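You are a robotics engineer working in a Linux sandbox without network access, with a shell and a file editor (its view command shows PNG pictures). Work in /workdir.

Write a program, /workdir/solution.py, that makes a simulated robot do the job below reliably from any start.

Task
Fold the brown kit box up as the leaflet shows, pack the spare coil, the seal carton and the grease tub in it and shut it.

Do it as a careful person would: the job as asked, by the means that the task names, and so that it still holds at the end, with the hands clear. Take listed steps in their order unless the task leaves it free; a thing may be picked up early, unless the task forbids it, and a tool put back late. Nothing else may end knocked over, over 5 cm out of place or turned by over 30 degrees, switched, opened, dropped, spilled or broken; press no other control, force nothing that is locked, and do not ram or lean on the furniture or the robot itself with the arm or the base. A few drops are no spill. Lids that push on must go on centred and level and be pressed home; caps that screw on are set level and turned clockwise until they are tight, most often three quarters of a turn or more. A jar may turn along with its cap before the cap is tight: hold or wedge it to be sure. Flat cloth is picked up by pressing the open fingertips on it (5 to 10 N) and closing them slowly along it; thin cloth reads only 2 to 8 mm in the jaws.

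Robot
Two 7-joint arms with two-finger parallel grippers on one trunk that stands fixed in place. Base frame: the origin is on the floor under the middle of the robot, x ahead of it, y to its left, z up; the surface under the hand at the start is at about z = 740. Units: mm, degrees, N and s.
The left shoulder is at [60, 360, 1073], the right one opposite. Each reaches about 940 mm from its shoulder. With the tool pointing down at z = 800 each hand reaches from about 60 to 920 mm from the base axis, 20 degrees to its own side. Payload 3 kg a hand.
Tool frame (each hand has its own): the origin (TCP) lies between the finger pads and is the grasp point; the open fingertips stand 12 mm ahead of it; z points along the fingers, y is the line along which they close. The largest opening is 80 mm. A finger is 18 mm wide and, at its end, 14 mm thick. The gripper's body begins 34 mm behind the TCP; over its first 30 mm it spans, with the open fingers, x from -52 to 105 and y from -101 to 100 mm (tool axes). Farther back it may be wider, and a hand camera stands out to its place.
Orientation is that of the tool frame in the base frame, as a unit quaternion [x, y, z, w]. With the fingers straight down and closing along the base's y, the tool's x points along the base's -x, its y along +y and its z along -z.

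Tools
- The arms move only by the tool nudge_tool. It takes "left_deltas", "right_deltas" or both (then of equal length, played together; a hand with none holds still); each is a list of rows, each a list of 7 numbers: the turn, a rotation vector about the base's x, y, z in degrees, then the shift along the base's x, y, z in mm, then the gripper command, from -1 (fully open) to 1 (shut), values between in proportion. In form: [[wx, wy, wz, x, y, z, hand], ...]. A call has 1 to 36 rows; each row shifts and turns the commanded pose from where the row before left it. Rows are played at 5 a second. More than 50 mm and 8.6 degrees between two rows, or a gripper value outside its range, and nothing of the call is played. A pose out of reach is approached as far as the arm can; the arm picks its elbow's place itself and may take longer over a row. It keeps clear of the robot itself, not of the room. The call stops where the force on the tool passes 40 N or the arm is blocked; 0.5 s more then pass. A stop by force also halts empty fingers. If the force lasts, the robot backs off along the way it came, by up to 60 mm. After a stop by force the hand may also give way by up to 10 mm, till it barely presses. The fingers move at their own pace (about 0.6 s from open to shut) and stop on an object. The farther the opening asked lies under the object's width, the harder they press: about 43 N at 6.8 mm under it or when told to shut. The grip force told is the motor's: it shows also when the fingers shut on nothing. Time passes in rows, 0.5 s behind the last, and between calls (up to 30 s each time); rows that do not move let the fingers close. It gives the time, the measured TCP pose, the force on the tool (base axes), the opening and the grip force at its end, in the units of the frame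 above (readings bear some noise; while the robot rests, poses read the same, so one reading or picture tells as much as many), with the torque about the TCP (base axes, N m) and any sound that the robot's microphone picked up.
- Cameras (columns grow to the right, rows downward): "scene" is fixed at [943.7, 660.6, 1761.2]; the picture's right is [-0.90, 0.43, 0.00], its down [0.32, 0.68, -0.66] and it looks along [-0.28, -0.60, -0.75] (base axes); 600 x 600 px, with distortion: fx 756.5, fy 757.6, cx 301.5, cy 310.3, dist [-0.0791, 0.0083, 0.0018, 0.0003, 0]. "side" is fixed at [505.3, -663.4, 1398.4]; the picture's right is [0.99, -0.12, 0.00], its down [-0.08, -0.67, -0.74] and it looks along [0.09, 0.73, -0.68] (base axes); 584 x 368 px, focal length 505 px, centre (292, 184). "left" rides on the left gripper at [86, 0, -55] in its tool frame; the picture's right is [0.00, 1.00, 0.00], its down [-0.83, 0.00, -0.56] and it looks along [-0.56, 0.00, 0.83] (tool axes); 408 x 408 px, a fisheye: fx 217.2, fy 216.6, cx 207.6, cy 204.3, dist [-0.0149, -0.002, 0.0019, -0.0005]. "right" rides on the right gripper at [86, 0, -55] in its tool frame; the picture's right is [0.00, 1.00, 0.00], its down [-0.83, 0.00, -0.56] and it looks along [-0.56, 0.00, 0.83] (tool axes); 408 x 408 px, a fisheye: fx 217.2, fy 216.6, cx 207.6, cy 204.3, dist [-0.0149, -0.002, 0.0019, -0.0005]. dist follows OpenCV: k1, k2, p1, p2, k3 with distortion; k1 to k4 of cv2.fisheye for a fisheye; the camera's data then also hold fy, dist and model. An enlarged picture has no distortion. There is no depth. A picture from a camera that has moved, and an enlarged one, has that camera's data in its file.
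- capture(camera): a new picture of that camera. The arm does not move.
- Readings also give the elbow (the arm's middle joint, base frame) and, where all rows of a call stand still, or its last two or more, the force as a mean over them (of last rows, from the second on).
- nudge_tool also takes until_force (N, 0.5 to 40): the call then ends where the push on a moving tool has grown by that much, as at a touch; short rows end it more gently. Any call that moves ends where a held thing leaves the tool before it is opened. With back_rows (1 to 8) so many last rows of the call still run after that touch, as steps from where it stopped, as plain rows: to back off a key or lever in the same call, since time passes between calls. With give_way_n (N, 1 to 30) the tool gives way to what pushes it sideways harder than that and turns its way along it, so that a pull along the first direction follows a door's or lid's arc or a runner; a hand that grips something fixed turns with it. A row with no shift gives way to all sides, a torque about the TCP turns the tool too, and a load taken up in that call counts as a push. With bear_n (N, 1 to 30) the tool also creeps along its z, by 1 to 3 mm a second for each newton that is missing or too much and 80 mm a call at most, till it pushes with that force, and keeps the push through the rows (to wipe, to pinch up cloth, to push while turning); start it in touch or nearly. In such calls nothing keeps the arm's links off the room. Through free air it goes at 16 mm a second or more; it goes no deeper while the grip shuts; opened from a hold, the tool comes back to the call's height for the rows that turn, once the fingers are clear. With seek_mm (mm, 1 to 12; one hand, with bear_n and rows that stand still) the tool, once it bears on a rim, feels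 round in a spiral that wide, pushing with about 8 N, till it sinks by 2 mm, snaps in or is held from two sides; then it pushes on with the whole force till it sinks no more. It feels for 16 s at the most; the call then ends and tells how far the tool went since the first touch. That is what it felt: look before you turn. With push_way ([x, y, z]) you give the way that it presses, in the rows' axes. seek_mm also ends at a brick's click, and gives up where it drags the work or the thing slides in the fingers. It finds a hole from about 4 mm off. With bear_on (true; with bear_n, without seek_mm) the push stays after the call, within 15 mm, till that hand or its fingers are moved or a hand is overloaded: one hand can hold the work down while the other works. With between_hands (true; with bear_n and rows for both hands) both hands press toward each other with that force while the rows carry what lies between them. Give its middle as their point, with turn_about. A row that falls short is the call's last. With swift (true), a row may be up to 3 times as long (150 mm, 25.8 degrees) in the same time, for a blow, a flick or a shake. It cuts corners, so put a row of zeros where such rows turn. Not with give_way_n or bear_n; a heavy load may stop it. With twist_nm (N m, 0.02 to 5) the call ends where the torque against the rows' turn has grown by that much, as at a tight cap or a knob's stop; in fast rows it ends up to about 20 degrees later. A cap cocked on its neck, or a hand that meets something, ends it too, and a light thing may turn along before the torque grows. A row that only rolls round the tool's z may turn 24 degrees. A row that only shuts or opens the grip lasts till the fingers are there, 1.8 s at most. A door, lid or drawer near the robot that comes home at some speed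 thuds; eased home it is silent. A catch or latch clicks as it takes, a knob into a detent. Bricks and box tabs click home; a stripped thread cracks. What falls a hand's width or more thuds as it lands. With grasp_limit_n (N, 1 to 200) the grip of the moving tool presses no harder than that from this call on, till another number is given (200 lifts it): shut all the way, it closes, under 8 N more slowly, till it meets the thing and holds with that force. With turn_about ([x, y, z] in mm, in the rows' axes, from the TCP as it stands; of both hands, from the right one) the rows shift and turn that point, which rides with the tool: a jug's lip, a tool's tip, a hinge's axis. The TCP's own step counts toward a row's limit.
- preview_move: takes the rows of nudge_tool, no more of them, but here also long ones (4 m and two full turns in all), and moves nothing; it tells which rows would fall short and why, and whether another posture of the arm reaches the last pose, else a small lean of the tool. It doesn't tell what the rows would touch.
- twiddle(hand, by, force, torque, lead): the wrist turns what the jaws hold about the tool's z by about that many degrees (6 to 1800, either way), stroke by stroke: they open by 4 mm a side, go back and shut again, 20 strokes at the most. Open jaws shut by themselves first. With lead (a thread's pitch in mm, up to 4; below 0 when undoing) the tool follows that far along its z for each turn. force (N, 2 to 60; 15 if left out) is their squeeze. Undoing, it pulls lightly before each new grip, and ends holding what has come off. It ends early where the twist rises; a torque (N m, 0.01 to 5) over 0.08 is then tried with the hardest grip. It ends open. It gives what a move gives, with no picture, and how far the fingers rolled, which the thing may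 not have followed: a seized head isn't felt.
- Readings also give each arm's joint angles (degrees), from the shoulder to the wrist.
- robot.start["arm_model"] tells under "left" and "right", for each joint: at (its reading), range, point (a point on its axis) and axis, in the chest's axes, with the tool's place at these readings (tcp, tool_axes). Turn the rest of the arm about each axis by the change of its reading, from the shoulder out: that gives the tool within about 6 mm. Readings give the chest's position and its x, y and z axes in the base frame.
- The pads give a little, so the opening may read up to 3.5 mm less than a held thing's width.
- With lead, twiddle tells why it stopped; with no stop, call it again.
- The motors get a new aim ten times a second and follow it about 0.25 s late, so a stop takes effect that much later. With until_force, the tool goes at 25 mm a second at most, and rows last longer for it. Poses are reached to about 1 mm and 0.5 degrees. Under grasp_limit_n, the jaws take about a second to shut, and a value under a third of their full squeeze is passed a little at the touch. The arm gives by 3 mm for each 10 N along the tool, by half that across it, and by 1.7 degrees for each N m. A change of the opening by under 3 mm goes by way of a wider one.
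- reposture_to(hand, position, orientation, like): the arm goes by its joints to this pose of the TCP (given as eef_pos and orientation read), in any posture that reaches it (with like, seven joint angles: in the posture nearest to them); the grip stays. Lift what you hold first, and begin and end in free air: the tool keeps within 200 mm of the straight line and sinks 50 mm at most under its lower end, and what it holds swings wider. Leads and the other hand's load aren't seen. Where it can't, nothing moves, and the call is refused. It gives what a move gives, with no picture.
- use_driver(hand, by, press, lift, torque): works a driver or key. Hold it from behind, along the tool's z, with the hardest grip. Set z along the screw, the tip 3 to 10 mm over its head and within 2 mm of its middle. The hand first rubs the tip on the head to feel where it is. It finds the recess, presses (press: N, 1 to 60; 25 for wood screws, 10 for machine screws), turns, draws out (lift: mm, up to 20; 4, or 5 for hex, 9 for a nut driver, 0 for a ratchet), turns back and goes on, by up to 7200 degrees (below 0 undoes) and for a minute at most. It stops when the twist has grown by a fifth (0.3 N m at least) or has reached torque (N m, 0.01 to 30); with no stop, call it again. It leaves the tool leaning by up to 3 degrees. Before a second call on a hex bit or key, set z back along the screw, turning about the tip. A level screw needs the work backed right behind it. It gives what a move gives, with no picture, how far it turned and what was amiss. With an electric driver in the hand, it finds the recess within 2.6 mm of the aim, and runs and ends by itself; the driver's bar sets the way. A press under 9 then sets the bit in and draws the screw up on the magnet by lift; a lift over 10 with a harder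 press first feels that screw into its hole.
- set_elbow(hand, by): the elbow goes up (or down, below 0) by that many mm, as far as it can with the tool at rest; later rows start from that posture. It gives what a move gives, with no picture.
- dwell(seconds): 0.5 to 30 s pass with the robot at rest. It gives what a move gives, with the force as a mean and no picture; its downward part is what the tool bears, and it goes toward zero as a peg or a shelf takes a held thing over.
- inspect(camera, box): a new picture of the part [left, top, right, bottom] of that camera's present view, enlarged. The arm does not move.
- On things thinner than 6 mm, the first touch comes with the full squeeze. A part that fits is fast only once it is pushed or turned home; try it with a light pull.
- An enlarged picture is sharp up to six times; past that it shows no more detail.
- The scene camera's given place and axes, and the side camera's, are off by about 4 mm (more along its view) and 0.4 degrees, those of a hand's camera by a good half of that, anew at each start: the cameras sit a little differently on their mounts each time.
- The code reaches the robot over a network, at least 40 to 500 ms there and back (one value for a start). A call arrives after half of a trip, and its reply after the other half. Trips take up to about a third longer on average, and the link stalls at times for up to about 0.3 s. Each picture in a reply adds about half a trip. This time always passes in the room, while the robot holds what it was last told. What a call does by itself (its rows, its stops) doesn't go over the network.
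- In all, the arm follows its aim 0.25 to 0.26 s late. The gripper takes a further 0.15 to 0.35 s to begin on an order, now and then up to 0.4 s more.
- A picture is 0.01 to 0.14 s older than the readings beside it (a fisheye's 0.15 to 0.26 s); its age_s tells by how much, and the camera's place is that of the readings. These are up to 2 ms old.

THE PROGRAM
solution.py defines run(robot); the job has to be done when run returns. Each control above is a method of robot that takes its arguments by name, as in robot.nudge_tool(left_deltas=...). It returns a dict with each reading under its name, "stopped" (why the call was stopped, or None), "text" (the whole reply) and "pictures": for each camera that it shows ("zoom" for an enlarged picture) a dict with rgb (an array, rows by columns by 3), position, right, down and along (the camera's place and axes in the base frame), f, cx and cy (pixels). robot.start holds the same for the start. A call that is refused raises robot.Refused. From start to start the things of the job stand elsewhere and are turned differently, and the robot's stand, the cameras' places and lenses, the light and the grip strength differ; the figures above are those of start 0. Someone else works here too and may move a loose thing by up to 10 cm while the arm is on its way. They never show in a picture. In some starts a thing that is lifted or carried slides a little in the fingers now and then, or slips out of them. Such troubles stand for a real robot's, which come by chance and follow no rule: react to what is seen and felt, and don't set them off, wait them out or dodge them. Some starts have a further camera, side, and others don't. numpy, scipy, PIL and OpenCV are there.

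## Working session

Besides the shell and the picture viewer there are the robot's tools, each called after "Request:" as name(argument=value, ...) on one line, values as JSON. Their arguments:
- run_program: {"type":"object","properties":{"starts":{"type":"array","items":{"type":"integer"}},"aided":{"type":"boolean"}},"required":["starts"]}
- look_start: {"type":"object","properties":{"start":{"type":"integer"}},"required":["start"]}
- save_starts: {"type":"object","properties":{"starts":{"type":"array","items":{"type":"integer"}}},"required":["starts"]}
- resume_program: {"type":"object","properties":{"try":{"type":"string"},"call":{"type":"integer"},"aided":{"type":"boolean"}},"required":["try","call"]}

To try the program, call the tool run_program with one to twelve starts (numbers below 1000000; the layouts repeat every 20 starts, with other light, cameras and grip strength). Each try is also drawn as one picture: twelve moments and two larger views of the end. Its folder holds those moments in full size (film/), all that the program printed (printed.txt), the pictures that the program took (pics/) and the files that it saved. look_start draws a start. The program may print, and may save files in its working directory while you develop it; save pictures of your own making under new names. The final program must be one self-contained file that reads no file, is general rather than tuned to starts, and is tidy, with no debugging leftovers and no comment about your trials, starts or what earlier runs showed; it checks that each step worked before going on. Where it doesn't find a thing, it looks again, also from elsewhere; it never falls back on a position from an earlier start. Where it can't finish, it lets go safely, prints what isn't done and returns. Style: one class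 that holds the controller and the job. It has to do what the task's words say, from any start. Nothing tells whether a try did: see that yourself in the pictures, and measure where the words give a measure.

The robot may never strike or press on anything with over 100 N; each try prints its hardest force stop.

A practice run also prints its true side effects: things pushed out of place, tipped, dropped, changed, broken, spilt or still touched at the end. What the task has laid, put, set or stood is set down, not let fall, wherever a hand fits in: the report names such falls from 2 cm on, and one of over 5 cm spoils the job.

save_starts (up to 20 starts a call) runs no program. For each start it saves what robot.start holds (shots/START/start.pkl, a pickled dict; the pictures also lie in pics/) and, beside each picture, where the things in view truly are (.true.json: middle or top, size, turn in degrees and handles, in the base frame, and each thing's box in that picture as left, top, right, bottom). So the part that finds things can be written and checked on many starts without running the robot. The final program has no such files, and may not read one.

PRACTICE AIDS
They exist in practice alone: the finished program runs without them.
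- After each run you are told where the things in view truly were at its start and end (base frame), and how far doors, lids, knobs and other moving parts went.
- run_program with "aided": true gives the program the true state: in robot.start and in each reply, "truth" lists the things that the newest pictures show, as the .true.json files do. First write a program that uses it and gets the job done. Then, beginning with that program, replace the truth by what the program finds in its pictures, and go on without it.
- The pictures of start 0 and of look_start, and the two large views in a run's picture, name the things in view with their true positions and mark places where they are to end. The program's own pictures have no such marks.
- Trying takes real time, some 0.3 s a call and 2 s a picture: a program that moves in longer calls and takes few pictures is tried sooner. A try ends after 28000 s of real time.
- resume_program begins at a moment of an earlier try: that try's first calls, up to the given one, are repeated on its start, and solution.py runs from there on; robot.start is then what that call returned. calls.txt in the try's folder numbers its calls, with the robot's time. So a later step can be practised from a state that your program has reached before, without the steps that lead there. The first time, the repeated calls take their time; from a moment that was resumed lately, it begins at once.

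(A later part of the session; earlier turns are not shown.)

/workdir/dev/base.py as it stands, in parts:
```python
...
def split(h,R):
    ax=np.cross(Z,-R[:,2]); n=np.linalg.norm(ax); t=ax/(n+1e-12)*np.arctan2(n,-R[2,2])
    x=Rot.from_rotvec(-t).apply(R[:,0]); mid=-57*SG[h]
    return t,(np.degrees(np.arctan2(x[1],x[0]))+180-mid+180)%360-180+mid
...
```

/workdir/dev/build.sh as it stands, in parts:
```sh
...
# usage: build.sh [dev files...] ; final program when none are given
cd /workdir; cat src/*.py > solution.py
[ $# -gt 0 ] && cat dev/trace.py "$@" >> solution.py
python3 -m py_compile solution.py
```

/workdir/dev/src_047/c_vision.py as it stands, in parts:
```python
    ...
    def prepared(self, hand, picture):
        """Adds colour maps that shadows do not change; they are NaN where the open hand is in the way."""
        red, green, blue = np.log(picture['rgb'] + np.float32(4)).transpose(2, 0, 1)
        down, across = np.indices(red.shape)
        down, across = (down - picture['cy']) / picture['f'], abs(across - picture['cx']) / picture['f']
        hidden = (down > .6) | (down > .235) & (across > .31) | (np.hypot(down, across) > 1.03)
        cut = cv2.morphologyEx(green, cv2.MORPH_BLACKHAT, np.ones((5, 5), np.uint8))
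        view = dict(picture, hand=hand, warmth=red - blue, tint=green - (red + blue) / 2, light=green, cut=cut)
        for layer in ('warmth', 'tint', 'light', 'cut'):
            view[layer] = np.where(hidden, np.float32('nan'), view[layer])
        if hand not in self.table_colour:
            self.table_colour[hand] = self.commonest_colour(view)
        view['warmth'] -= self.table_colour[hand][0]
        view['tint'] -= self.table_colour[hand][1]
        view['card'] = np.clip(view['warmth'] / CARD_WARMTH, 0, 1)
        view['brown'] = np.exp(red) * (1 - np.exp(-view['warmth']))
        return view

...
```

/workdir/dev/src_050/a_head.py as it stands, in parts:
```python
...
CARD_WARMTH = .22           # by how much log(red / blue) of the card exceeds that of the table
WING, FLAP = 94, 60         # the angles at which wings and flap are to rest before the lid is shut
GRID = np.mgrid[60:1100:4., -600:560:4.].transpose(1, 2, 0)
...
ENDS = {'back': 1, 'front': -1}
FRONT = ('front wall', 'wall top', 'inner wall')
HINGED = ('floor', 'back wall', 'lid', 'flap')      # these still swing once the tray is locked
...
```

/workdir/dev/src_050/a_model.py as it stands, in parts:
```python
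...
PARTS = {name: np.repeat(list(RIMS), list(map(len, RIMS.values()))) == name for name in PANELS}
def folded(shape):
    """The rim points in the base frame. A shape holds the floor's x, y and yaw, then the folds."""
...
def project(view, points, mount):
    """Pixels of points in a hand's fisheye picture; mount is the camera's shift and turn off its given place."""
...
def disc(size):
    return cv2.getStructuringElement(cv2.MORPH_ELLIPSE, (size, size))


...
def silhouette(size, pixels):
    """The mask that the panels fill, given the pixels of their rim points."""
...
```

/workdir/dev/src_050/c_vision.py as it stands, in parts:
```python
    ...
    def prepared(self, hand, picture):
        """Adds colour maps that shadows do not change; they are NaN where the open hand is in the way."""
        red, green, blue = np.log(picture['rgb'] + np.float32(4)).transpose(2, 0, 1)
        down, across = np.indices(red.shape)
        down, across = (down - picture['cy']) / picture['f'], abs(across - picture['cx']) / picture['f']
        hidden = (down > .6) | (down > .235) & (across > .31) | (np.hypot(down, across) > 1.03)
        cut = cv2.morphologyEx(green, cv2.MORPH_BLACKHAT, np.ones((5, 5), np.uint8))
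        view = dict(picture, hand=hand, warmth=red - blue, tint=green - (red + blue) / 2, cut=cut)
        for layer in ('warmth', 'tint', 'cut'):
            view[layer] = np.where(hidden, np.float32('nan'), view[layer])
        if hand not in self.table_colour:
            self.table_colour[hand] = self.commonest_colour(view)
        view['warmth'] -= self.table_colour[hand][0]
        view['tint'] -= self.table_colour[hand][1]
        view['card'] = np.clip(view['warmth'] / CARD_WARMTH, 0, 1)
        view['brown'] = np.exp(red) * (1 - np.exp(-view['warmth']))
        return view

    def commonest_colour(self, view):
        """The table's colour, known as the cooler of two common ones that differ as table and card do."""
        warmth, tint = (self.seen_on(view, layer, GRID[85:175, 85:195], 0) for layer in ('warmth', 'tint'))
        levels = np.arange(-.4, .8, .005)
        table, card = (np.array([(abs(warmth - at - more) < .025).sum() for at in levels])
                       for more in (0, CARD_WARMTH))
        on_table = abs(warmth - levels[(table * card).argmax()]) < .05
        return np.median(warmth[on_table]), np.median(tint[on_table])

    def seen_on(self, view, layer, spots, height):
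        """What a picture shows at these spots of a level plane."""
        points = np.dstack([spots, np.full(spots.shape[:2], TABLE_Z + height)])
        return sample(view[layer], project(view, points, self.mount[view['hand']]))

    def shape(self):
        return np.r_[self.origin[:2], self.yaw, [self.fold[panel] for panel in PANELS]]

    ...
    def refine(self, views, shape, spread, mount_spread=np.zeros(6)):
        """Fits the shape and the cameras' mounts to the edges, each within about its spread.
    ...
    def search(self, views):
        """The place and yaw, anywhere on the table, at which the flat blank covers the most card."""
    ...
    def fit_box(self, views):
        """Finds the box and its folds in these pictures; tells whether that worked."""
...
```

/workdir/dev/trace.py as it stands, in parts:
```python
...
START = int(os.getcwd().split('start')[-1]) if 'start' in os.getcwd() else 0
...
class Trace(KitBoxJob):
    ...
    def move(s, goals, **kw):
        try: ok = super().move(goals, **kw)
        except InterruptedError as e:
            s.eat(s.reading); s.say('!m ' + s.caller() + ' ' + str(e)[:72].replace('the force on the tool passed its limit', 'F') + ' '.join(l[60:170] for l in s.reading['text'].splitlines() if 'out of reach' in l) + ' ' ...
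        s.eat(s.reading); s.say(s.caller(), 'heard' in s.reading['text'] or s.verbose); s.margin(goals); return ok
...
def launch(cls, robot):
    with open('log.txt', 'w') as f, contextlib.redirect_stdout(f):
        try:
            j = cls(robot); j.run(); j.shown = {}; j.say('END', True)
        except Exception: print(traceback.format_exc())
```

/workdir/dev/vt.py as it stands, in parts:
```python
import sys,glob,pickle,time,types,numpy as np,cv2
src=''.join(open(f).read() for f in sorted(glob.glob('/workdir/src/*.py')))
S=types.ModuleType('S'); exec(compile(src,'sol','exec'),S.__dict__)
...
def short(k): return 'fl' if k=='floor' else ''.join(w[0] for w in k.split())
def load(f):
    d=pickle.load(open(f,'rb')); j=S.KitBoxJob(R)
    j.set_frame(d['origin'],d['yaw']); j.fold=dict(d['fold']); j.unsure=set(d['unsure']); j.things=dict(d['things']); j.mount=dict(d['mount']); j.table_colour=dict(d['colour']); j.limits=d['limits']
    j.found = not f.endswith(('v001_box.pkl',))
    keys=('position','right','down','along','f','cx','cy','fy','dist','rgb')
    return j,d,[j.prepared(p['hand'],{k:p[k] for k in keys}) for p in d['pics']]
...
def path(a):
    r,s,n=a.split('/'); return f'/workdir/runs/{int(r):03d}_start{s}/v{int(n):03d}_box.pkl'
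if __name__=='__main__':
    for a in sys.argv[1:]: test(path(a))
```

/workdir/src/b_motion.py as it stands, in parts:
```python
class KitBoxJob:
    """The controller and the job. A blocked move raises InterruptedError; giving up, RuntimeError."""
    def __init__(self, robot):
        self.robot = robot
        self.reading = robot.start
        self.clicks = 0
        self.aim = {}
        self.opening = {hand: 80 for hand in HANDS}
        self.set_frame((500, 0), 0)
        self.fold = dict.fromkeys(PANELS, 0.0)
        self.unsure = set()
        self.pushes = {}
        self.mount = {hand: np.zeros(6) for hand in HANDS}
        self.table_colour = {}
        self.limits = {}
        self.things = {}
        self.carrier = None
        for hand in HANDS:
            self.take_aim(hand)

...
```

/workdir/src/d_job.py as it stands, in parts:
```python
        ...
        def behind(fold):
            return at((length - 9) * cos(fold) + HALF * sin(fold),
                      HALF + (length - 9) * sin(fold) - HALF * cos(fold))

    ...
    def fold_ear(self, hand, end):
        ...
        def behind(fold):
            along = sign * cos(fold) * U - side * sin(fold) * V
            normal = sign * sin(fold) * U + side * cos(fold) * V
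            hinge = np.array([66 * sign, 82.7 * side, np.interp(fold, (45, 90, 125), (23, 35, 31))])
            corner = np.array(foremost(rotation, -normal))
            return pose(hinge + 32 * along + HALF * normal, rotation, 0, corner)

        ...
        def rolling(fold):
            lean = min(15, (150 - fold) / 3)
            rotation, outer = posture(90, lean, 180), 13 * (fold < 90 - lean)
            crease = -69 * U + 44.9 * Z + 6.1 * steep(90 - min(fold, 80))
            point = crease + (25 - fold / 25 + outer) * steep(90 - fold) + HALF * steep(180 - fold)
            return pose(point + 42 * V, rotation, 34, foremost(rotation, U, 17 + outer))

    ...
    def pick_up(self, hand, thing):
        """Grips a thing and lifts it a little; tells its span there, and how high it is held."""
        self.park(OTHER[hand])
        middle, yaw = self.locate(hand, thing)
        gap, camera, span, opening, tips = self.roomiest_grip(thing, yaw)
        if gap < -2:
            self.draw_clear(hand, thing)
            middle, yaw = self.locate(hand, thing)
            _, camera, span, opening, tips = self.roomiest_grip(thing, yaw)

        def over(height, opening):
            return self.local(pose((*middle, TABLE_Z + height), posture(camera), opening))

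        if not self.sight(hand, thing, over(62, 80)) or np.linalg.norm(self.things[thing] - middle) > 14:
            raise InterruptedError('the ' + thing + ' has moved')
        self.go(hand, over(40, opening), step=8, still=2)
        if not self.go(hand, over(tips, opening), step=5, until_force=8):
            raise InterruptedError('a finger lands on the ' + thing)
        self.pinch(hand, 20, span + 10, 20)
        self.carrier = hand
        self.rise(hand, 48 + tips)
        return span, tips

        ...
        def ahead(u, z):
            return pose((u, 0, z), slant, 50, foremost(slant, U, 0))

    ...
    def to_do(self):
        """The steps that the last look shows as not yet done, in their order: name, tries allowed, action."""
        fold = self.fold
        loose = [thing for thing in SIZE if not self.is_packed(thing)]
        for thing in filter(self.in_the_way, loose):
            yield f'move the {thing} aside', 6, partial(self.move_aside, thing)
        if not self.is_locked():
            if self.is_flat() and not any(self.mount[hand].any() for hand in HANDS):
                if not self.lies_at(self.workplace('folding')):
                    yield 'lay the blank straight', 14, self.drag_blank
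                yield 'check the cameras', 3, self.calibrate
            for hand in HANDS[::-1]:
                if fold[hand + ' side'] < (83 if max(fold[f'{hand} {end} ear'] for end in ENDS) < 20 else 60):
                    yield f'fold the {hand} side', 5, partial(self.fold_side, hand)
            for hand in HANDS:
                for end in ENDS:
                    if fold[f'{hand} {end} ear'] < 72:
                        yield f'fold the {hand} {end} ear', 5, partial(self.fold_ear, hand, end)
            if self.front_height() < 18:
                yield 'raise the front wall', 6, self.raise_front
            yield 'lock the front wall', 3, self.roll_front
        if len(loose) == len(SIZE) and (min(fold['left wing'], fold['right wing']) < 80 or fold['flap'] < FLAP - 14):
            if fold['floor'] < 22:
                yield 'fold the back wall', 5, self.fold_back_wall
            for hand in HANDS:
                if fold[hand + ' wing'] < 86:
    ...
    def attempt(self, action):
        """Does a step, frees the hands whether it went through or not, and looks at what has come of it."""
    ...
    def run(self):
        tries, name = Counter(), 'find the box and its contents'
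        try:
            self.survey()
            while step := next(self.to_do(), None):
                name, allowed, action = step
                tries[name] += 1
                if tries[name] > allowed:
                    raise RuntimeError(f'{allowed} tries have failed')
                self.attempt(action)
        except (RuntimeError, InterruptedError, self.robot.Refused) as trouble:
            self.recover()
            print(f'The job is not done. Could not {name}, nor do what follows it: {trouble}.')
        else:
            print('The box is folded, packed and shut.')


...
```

View /tmp/m.png

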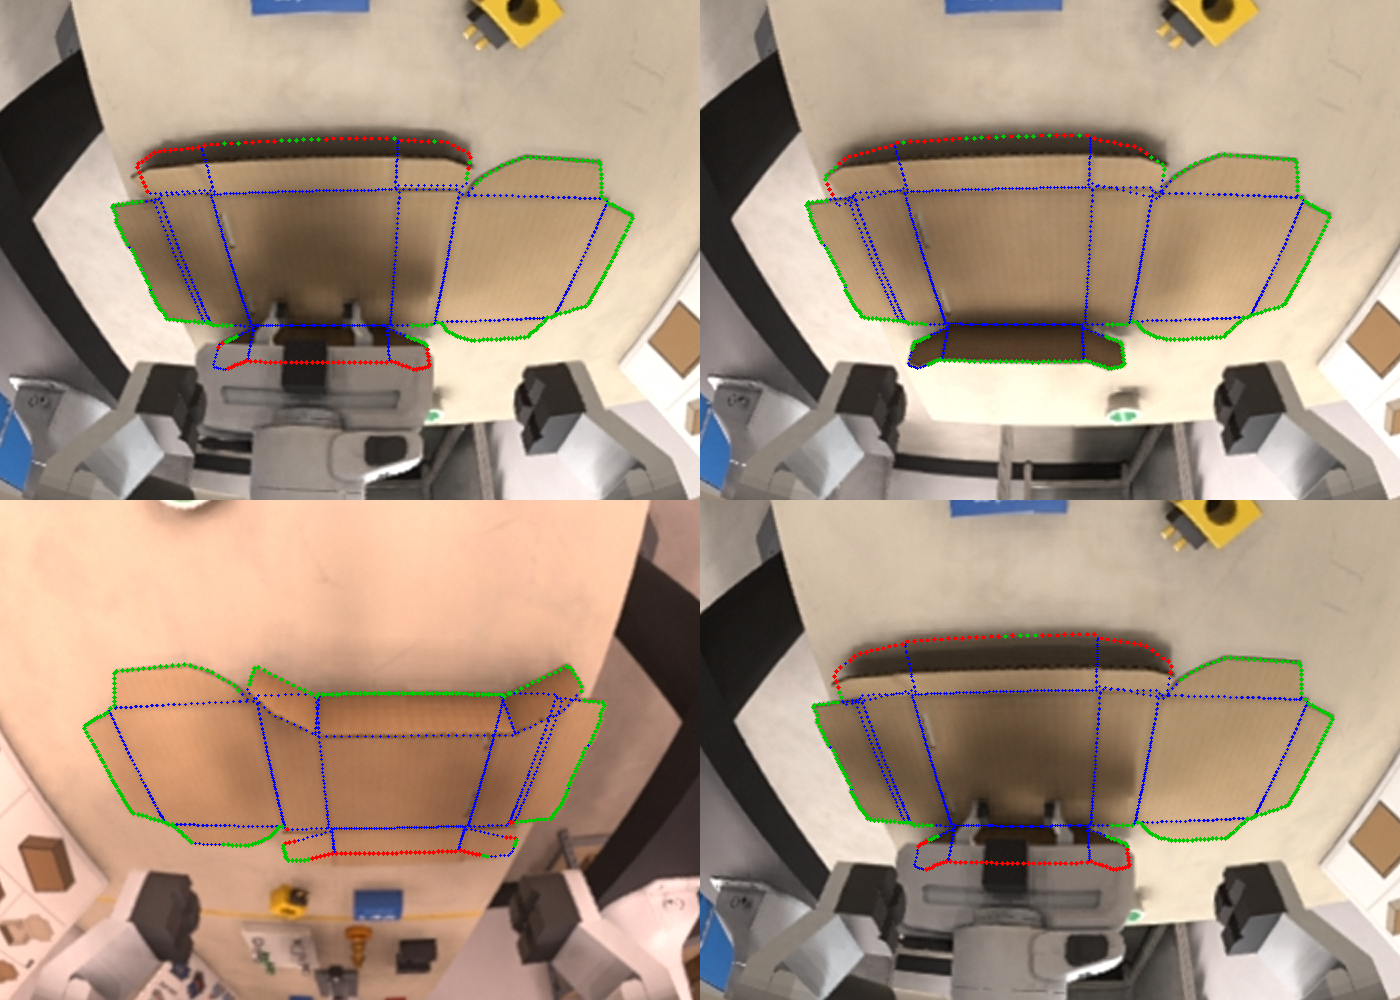

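```bash
cd /workdir; cat > /tmp/t.py <<'E'
import sys,re; sys.path.insert(0,'/workdir/dev')
from vt import *
np.set_printoptions(precision=2,suppress=True,linewidth=200)
bins=np.arange(-2.0,.31,.3)
print(bins)
def trueshape(j,d):
    sh=j.shape().copy(); sh[:2]=d['pose'][0][:2]; sh[2]=d['pose'][1]
    for k,p in enumerate(S.PANELS,3): sh[k]=d['true'].get(p,sh[k])
    return sh
for r in sorted(glob.glob('/workdir/runs/05[01]_*')):
    L=open(r+'/log.txt').read()
    for hand in ('left','right'):
        m=re.search(r'## fold the '+hand+r' side.*?v(\d+) n1',L,re.S)
        if not m: continue
        j,d,(v,)=load(f'{r}/v{int(m[1]):03d}_box.pkl'); sh=trueshape(j,d)
        px=S.project(v,S.folded(sh)[:,0],j.mount[hand]); sil=S.silhouette((408,408),px)
        g=np.log(v['rgb'][...,1]+4.)
        side=np.zeros((408,408),np.uint8); cv2.fillPoly(side,[np.int32(px[S.PARTS[hand+' side']])],1)
        tab=(cv2.dilate(side,S.disc(51))>0)&(cv2.dilate(sil,S.disc(9))==0); card=(cv2.erode(sil,S.disc(7))>0)&(cv2.dilate(side,S.disc(101))>0)
        g=g-np.percentile(g[tab],80)
        def prof(m): return ' '.join(f'{np.median(v["warmth"][k]):5.2f}' if (k:=m&(abs(g-b)<.15)).sum()>8 else '    .' for b in bins)
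        if hand=='left' or r[-1] in '4': print(r[-3:],hand[0],prof(tab),'|',prof(card)[12:], np.array(j.table_colour[hand][:1]))
E
python3 /tmp/t.py
```

```text
[-2.  -1.7 -1.4 -1.1 -0.8 -0.5 -0.2  0.1]
220 l     .     .     .  0.12  0.06  0.03  0.01  0.01 |     .  0.35  0.30  0.27  0.24     . [0.08]
223 l     .     .     .  0.10  0.06  0.03  0.01 -0.00 |     .     .  0.31  0.27  0.24     . [0.16]
226 l     .     .     .  0.10  0.07  0.05  0.02  0.01 |     .     .  0.31  0.28  0.24     . [0.14]
230 l     .     .     .  0.11  0.09  0.05  0.02  0.01 |     .     .  0.31  0.28  0.23     . [0.24]
231 l     .     .     .  0.10  0.08  0.05  0.02  0.01 |     .     .  0.31  0.28  0.25     . [0.15]
232 l     .     .     .  0.09  0.06  0.04  0.03  0.02 |     .     .  0.29  0.27  0.25     . [0.03]
233 l     .     .     .     .     .     .  0.00 -0.00 |     .     .  0.30  0.26  0.23     . [0.17]
235 l     .     .     .  0.14  0.11  0.07  0.04  0.01 |     .     .  0.32  0.28  0.25     . [0.22]
236 l     .     .     .  0.09  0.07  0.03  0.01 -0.01 |     .     .  0.30  0.27  0.23     . [0.21]
237 l     .     .     .  0.11  0.09  0.06  0.03  0.01 |     .     .  0.32  0.28  0.25     . [0.15]
238 l     .     .     .  0.09  0.07  0.04  0.02  0.00 |     .     .  0.29  0.28  0.23     . [0.16]
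241 l     .     .     .  0.09  0.04  0.02  0.01 -0.01 |     .  0.32  0.28  0.25  0.22  0.21 [0.04]
242 l     .     .     .  0.10  0.07  0.04  0.02 -0.00 |     .     .  0.31  0.28  0.24     . [0.24]
244 l     .     .  0.19  0.16  0.10  0.08  0.04  0.03 |     .  0.37  0.34  0.31  0.26     . [0.19]
244 r     .     .     .     .     .  0.04  0.01  0.01 |     .     .  0.28  0.26  0.23     . [0.42]
245 l     .     .     .  0.09  0.07  0.05  0.02 -0.01 |     .  0.24  0.30  0.27  0.23  0.20 [0.14]
247 l     .     .     .  0.10  0.08  0.06  0.03  0.01 |     .     .  0.30  0.29  0.24     . [0.07]
248 l     .     .     .  0.09  0.07  0.05  0.03  0.01 |     .     .  0.29  0.28  0.25     . [0.13]
249 l     .     .     .  0.11  0.08  0.05  0.03  0.00 |     .     .  0.32  0.30  0.26  0.22 [0.24]
251 l     .     .     .  0.13  0.10  0.05  0.02  0.01 |     .  0.68  0.33  0.29  0.26     . [0.25]
254 l     .     .     .     .     .     . -0.01  0.00 |     .  0.32  0.29  0.26  0.23     . [0.16]
254 r     .     .     .     .     .  0.03  0.01  0.01 |     .     .  0.25  0.25  0.23     . [0.07]
256 l     .     .     .  0.09  0.07  0.05  0.02 -0.01 |     .     .  0.31  0.29  0.25     . [0.2]
258 l     .     .     .  0.09  0.08  0.05  0.02  0.00 |     .     .  0.30  0.28  0.25     . [0.26]
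259 l     .     .     .  0.09  0.06  0.04  0.02  0.00 |     .     .  0.32  0.28  0.24     . [0.13]
```

```bash
cd /workdir; python3 - <<'E'
def sub(p,*pairs):
    s=open(p).read()
    for a,b in pairs:
        assert s.count(a)==1,(a,s.count(a)); s=s.replace(a,b)
    open(p,'w').write(s)
sub('src/c_vision.py',
('''        view = dict(picture, hand=hand, warmth=red - blue, tint=green - (red + blue) / 2, cut=cut)
''','''        view = dict(picture, hand=hand, warmth=red - blue, tint=green - (red + blue) / 2, light=green, cut=cut)
'''),
('''        view['warmth'] -= self.table_colour[hand][0]
        view['tint'] -= self.table_colour[hand][1]
        view['card'] = np.clip(view['warmth'] / CARD_WARMTH, 0, 1)
''','''        for layer, table in self.table_colour[hand].items():
            view[layer] -= table
        view['card'] = np.clip((view['warmth'] + SHADE_WARMTH * view['light'].clip(-1.5, 0)) / CARD_WARMTH, 0, 1)
'''),
('''        warmth, tint = (self.seen_on(view, layer, GRID[85:175, 85:195], 0) for layer in ('warmth', 'tint'))
        levels = np.arange(-.4, .8, .005)
        table, card = (np.array([(abs(warmth - at - more) < .025).sum() for at in levels])
                       for more in (0, CARD_WARMTH))
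        on_table = abs(warmth - levels[(table * card).argmax()]) < .05
        return np.median(warmth[on_table]), np.median(tint[on_table])
''','''        seen = {layer: self.seen_on(view, layer, GRID[85:175, 85:195], 0) for layer in ('warmth', 'tint', 'light')}
        levels = np.arange(-.4, .8, .005)
        table, card = (np.array([(abs(seen['warmth'] - at - more) < .025).sum() for at in levels])
                       for more in (0, CARD_WARMTH))
        on_table = abs(seen['warmth'] - levels[(table * card).argmax()]) < .05
        return {layer: np.median(values[on_table]) for layer, values in seen.items()}
'''),
('Adds colour maps that shadows do not change;','Adds maps of how the colour differs from the table\'s;'))
sub('src/a_head.py',("WING, FLAP =","SHADE_WARMTH = .09          # by how much it grows in shade, as log(green) falls by one\nWING, FLAP ="))
sub('dev/vt.py',("j.table_colour=dict(d['colour']); j.limits","j.table_colour=colour(f,d); j.limits"),
("def load(f):","""_C={}
def colour(f,d):
    if isinstance(next(iter(d['colour'].values())),dict): return dict(d['colour'])
    r=f.rsplit('/',1)[0]
    if r not in _C:
        j=S.KitBoxJob(R)
        for p in pickle.load(open(r+'/v001_box.pkl','rb'))['pics'][:2]: j.prepared(p['hand'],{k:v for k,v in p.items() if k!='hand'})
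        _C[r]=j.table_colour
    return _C[r]
def load(f):"""))
E
cat > dev/reg.py <<'E'
import os; os.environ['OMP_NUM_THREADS']=os.environ['OPENBLAS_NUM_THREADS']='1'
import sys; sys.path.insert(0,'/workdir/dev')
from vt import *
import multiprocessing as mp
cv2.setNumThreads(1)
def one(f):
    j,d,views=load(f); uns=set(j.unsure); t0=time.time(); ok=j.fit_box(views); t=d['true']
    share=j.refine(views,j.shape(),np.r_[.01,np.zeros(len(S.PANELS)+2)])[0]
    e=np.linalg.norm((j.origin-d['pose'][0])[:2]); err={p:j.fold[p]-t[p] for p in t if p in uns and p!='wall top'}
    return f.split('runs/')[1][:-8].replace('_start','/'),ok,share,e,err,time.time()-t0
def reg(F):
    with mp.Pool(2) as p: R=p.map(one,F,4)
    for n,ok,share,e,err,t in R:
        if not ok or e>4 or any(abs(x)>9 for x in err.values()): print(n,ok,f'{share:.2f} e{e:.0f}',{short(p):round(x) for p,x in err.items() if abs(x)>9})
    a=np.abs([x for r in R for x in r[4].values()])
    np.set_printoptions(precision=2)
    print(len(R),'share',np.percentile([r[2] for r in R],[0,5,25,50]),'e',np.percentile([r[3] for r in R],[50,90,100]),'fold',np.percentile(a,[50,90,98]),'t',np.mean([r[5] for r in R]).round(1))
if __name__=='__main__':
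    B=sorted(glob.glob('/workdir/runs/05*/v*_box.pkl'))
    F=[b for i,b in enumerate(B) if i%int(sys.argv[1])==0 and not b.endswith('v001_box.pkl') or '244/v01' in b]
    for a in sys.argv[2:]:
        exec(a,S.__dict__); print('--',a); reg(F)
E
timeout 570 python3 dev/reg.py 7 'SHADE_WARMTH=0' 'SHADE_WARMTH=.09'
```

```text
-- SHADE_WARMTH=0
050/223/v058 True 0.99 e1 {'f': -43}
051/244/v012 True 0.66 e2 {'ls': -21}
051/244/v013 True 0.86 e1 {'lfe': 18, 'lbe': 20}
051/244/v014 True 0.63 e1 {'ls': -39}
051/244/v015 True 0.82 e1 {'lfe': 17, 'lbe': 28}
051/244/v016 True 0.63 e1 {'ls': -38}
051/244/v017 True 0.81 e1 {'lfe': 32, 'lbe': 34}
051/244/v018 True 0.66 e1 {'ls': -37}
051/244/v019 True 0.81 e0 {'lfe': 22, 'lbe': 23}
051/244/v020 True 0.65 e2 {'ls': -43}
125 share [0.63 0.77 0.9  0.98] e [0.93 1.94 3.2 ] fold [ 1.18 17.03 38.13] t 3.7
-- SHADE_WARMTH=.09
051/244/v013 True 0.84 e0 {'lfe': 18, 'lbe': 21}
051/244/v015 True 0.80 e1 {'lfe': 31, 'lbe': 38}
051/244/v017 True 0.80 e1 {'lfe': 32, 'lbe': 36}
051/244/v019 True 0.80 e0 {'lfe': 30, 'lbe': 35}
051/254/v032 True 0.97 e1 {'f': 9}
125 share [0.73 0.8  0.89 0.99] e [0.92 1.88 3.2 ] fold [ 1.12  5.26 33.03] t 3.6
```

```bash
cd /workdir/runs; sed -n '63,75p' 051_start259/log.txt | cut -c1-150; grep -A9 '## fold the left front ear' 050_start230/log.txt | cut -c1-130 | head -24; echo; for d in 051_*; do echo $d $(grep -A6 -E '## fold the (left|right) front ear @' $d/log.txt | grep -E 'fold_ear:84[34]' | sed -E 's/.*(.fe=-?[0-9]+)?.*\| (d[^ ]*) *([RL][^ ]*)?.*/\2 \3/' | tr '\n' ';'); done; sed -n '12,24p' 051_start245/log.txt | cut -c1-170
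```

```text
542 fold_ear:843 | lfe=69 ls=88 | d-0,0,-0 R-4,0,17
545 fold_ear:844 | lfe=91 ls=92 | d3,-3,-0 R-0,-1,4
548 fold_ear:849 | lfe=50 | d3,-3,-0 R-0,-0,4
559    v19 n2 0.99 d0,-0,-0 lfe=49/50
559 ## fold the left front ear AGAIN @515,-17,0 sw0,1 | | d0,-0,-0 
579    v20 n1 0.89 d-0,0,-0
597 fold_ear:843 | lfe=70 ls=88 | d-1,0,-0 R-5,-1,19
603 fold_ear:844 | lfe=151 | d-1,-2,1 R-2,-1,20
610 fold_ear:847 | lfe=87 ls=85 | d0,-2,1 R-2,-1,18
621    v21 n2 0.99 d-0,-1,0 lfe=88/87
621 ## fold the right back ear @515,-18,1 sw-0,1 | | d-0,-1,0 
636    v22 n1 0.86 d-1,-1,0
654 fold_ear:843 | bw=-3 rbe=67 | d0,-1,0 L-4,5,20
404 ## fold the left front ear @502,-3,-0 sw3,2 | | d0,-1,0 
421    v16 n1 0.87 d-0,-1,0
440 fold_ear:825 | lfe=66 ls=92 | d-1,-1,0 R-4,-0,19
444 fold_ear:826 | lfe=82 | d10,-5,0 R0,1,4
447 fold_ear:831 | lfe=45 ls=88 | d10,-5,0 R-1,1,4
453 !m release:403 a hand falls short[173. -37. 107.]sw5,24 | | d10,-5,0 
468    v17 n2 0.99 d-0,-1,0 lfe=45/45
468 ## fold the left front ear AGAIN @512,-7,-0 sw1,0 | | d-0,-1,0 
486    v18 n1 0.88 d0,-0,0
504 fold_ear:825 | lfe=67 | d0,-0,0 R-4,-2,19
508 fold_ear:826 | lfe=88 | d5,-4,0 R-1,-0,4
511 fold_ear:831 | lfe=49 | d5,-4,0 R1,-1,4
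517 !m release:403 a hand falls short[173. -37. 108.]sw1,12 | | d5,-4,0 
532    v19 n2 0.99 d-0,-1,-0 lfe=47/49
532 ## fold the left front ear AGAIN @518,-11,0 sw1,0 | | d-0,-1,-0 
550    v20 n1 0.88 d-0,-1,-0
569 fold_ear:825 | lfe=67 | d-0,-1,-0 R-5,-2,18
575 fold_ear:826 | lfe=148 | d1,-1,-0 R-4,-2,18
582 fold_ear:829 | lfe=86 ls=84 | d1,-1,-0 R-2,-2,17
594    v21 n2 0.99 d-0,-1,-0 lfe=87/86
594 ## fold the right back ear @519,-11,0 sw0,1 | | d-0,-1,-0 
610    v22 n1 0.86 d-0,-0,-0
628 fold_ear:825 | rbe=66 | d-0,-0,-0 L-4,3,18
634 fold_ear:826 | rbe=147 rs=86 | d-0,-0,-0 L-5,4,19

051_start241 d-0,-0,-0 R-6,-1,21;d1,-2,1 R-3,-1,19;d1,-1,0 L-5,3,21;d1,-1,0 L-4,4,21;
051_start242 d0,-1,0 R-5,-2,18;d0,-2,0 R-3,-0,18;d1,-1,-0 L-5,1,19;d2,-1,-0 L-4,2,17;
051_start244
051_start245 d1,1,0 R-5,-2,19;d1,-0,0 R-4,-1,18;d0,-0,0 L-3,1,18;d0,-0,0 L-3,1,18;
051_start247 d0,0,0 R-4,0,18;d0,-1,0 R-3,-1,17;d1,-1,-0 L-5,2,20;d1,-1,-0 L-4,0,19;
051_start248 d-0,0,-0 R-2,-3,19;d-0,-1,-0 R-4,-3,19;d-0,-1,-1 L-4,2,19;d-0,-1,-1 L-3,1,18;
051_start249 d0,-1,0 R-5,-2,22;d1,-3,1 R-2,-2,20;d1,-1,-0 L-6,1,18;d1,0,-0 L-4,1,17;
051_start251 d-1,1,-0 R-5,-2,18;d-1,0,1 R-3,-2,18;d-0,-0,0 L-4,1,18;d0,-0,0 L-4,2,18;
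051_start254 d-1,1,0 R-4,-2,20;d-1,1,0 R-4,-2,20;d0,-1,-0 L-5,2,21;d0,-1,-0 L-4,1,21;
051_start256 d0,0,-0 R-5,-2,19;d1,0,-0 R-3,-2,19;d2,0,-0 L-6,1,20;d2,0,-0 L-5,1,20;
051_start258 d0,-0,0 R-5,-1,19;d0,-2,0 R-3,0,19;d0,-1,-0 L-4,1,18;d0,-1,-0 L-4,1,18;
051_start259 d-0,-1,0 R-5,-2,20;d7,-4,0 R-1,-0,3;d0,-0,0 L-4,0,18;d1,-0,0 L-3,1,18;
104    v7 n2 0.88 d-1,1,0
104 ## lay the blank straight @459,-86,-12 sw1,1 | | d-1,1,0 
129 !m drag_blank:752 stopped in row 3 (right hand): F at[-44. 118.   5.] [-28. -74.   5.]sw9,6 | | d-32,23,0 
reset left [3. 0.] -3
reset right [1. 0.] -1
151    v8 n2 0.87 d-1,1,0
151 ## lay the blank straight AGAIN @433,-58,-12 sw1,1 | | d-1,1,0 
184    v9 n2 0.88 d-1,1,1
184 ## check the cameras @429,-60,0 sw-1,-0 | | d-1,1,1 
mounts [ 2.2 -1.5  5.8  0.1 -0.1 -0.2] [ 1.9 -0.3 -0.2 -0.   0.  -0.1] {'near': np.float64(254.0), 'right': np.float64(-430.0), 'left': np.float64(202.0)}
207    v10 n2 1.00 d0,1,0
207 ## fold the right side @428,-60,1 sw-1,-1 | | d0,1,0 
260 lift_edge:776 | rs=6 | d1,2,0 L-0,6,20 R1,-10,-2
```

```bash
cd /workdir; cat > dev/sub.py <<'E'
def sub(p,*pairs):
    p='/workdir/'+p; s=open(p).read()
    for a,b in pairs:
        assert s.count(a)==1,(a,s.count(a)); s=s.replace(a,b)
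    open(p,'w').write(s)
E
python3 - <<'E'
import sys; sys.path.insert(0,'dev')
from sub import sub
sub('src/d_job.py',
("np.interp(fold, (45, 90, 125), (23, 35, 31))","np.interp(fold, (45, 105, 135), (22, 36, 32))"),
("if gap < -2:","if gap < 1.5:"),
('''            yield f'move the {thing} aside', 6, partial(self.move_aside, thing)
''','''            if self.tries[name := f'move the {thing} aside'] < 5:
                yield name, 5, partial(self.move_aside, thing)
'''),
("yield f'fold the {hand} {end} ear', 5,","yield f'fold the {hand} {end} ear', 6,"),
("        tries, name = Counter(), 'find the box and its contents'\n","        name = 'find the box and its contents'\n"),
('''                tries[name] += 1
                if tries[name] > allowed:
                    raise RuntimeError(f'{allowed} tries have failed')
                self.attempt(action)
''','''                if self.tries[name] == allowed:
                    raise RuntimeError(f'{allowed} tries have failed')
                self.attempt(action)
                self.tries[name] += 1
'''))
sub('src/b_motion.py',("        self.carrier = None\n        for hand","        self.carrier = None\n        self.tries = Counter()\n        for hand"))
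sub('dev/trace.py',("str(e)[:72].replace('the force on the tool passed its limit', 'F')","str(e)[:170].replace('the force on the tool passed its limit', 'F')"))
E
cat > dev/e2.py <<'E'
import inspect
FAULT = {262: ('swing_lid', "np.linspace(start, 120, 30)"), 266: ('swing_lid', "ahead(-100, 112)"), 270: ('shut_lid', "behind(110, 120)"),
         272: ('fold_back_wall', "np.linspace(first, 86, 25)"), 275: ('roll_front', "rolling(fold) for fold"), 277: ('shut_lid', "np.linspace(flap, 85, 6)")}
class T2(Trace):
    done = False
    def go(s, hand, poses, **kw):
        f = sys._getframe(1); r = super().go(hand, poses, **kw)
        if START in FAULT and not s.done and f.f_code.co_name == FAULT[START][0] and FAULT[START][1] in SRC[f.f_lineno - 1]:
            s.done = True; raise InterruptedError('INJECTED')
        return r
SRC = __SRC__
def run(robot): launch(T2, robot)
E
cat > dev/binj.sh <<'E'
#!/bin/bash
cd /workdir; python3 - "$1" <<'P'
import glob,sys
src=''.join(open(f).read() for f in sorted(glob.glob('src/*.py')))
open('solution.py','w').write(src+open('dev/trace.py').read()+open(sys.argv[1]).read().replace('__SRC__',repr(src.splitlines())))
P
python3 -m py_compile solution.py
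E
chmod +x dev/binj.sh; dev/binj.sh dev/e2.py; python3 -c "
import solution as s
for k,(f,t) in s.FAULT.items(): print(k,[l.strip()[:50] for l in s.SRC if t in l])"
```

```text
262 ["self.go('right', [on_lid(angle) for angle in np.li"]
266 ["self.go('left', [ahead(-100, 42), ahead(-100, 112)"]
270 ["self.go('right', [behind(85, 40), behind(110, 120)"]
272 ["self.go('left', [self.wall_grip(0, tilt) for tilt "]
275 ["self.go('left', [rolling(fold) for fold in range(0"]
277 ["self.go('left', [on_flap(156, at) for at in np.lin"]
```

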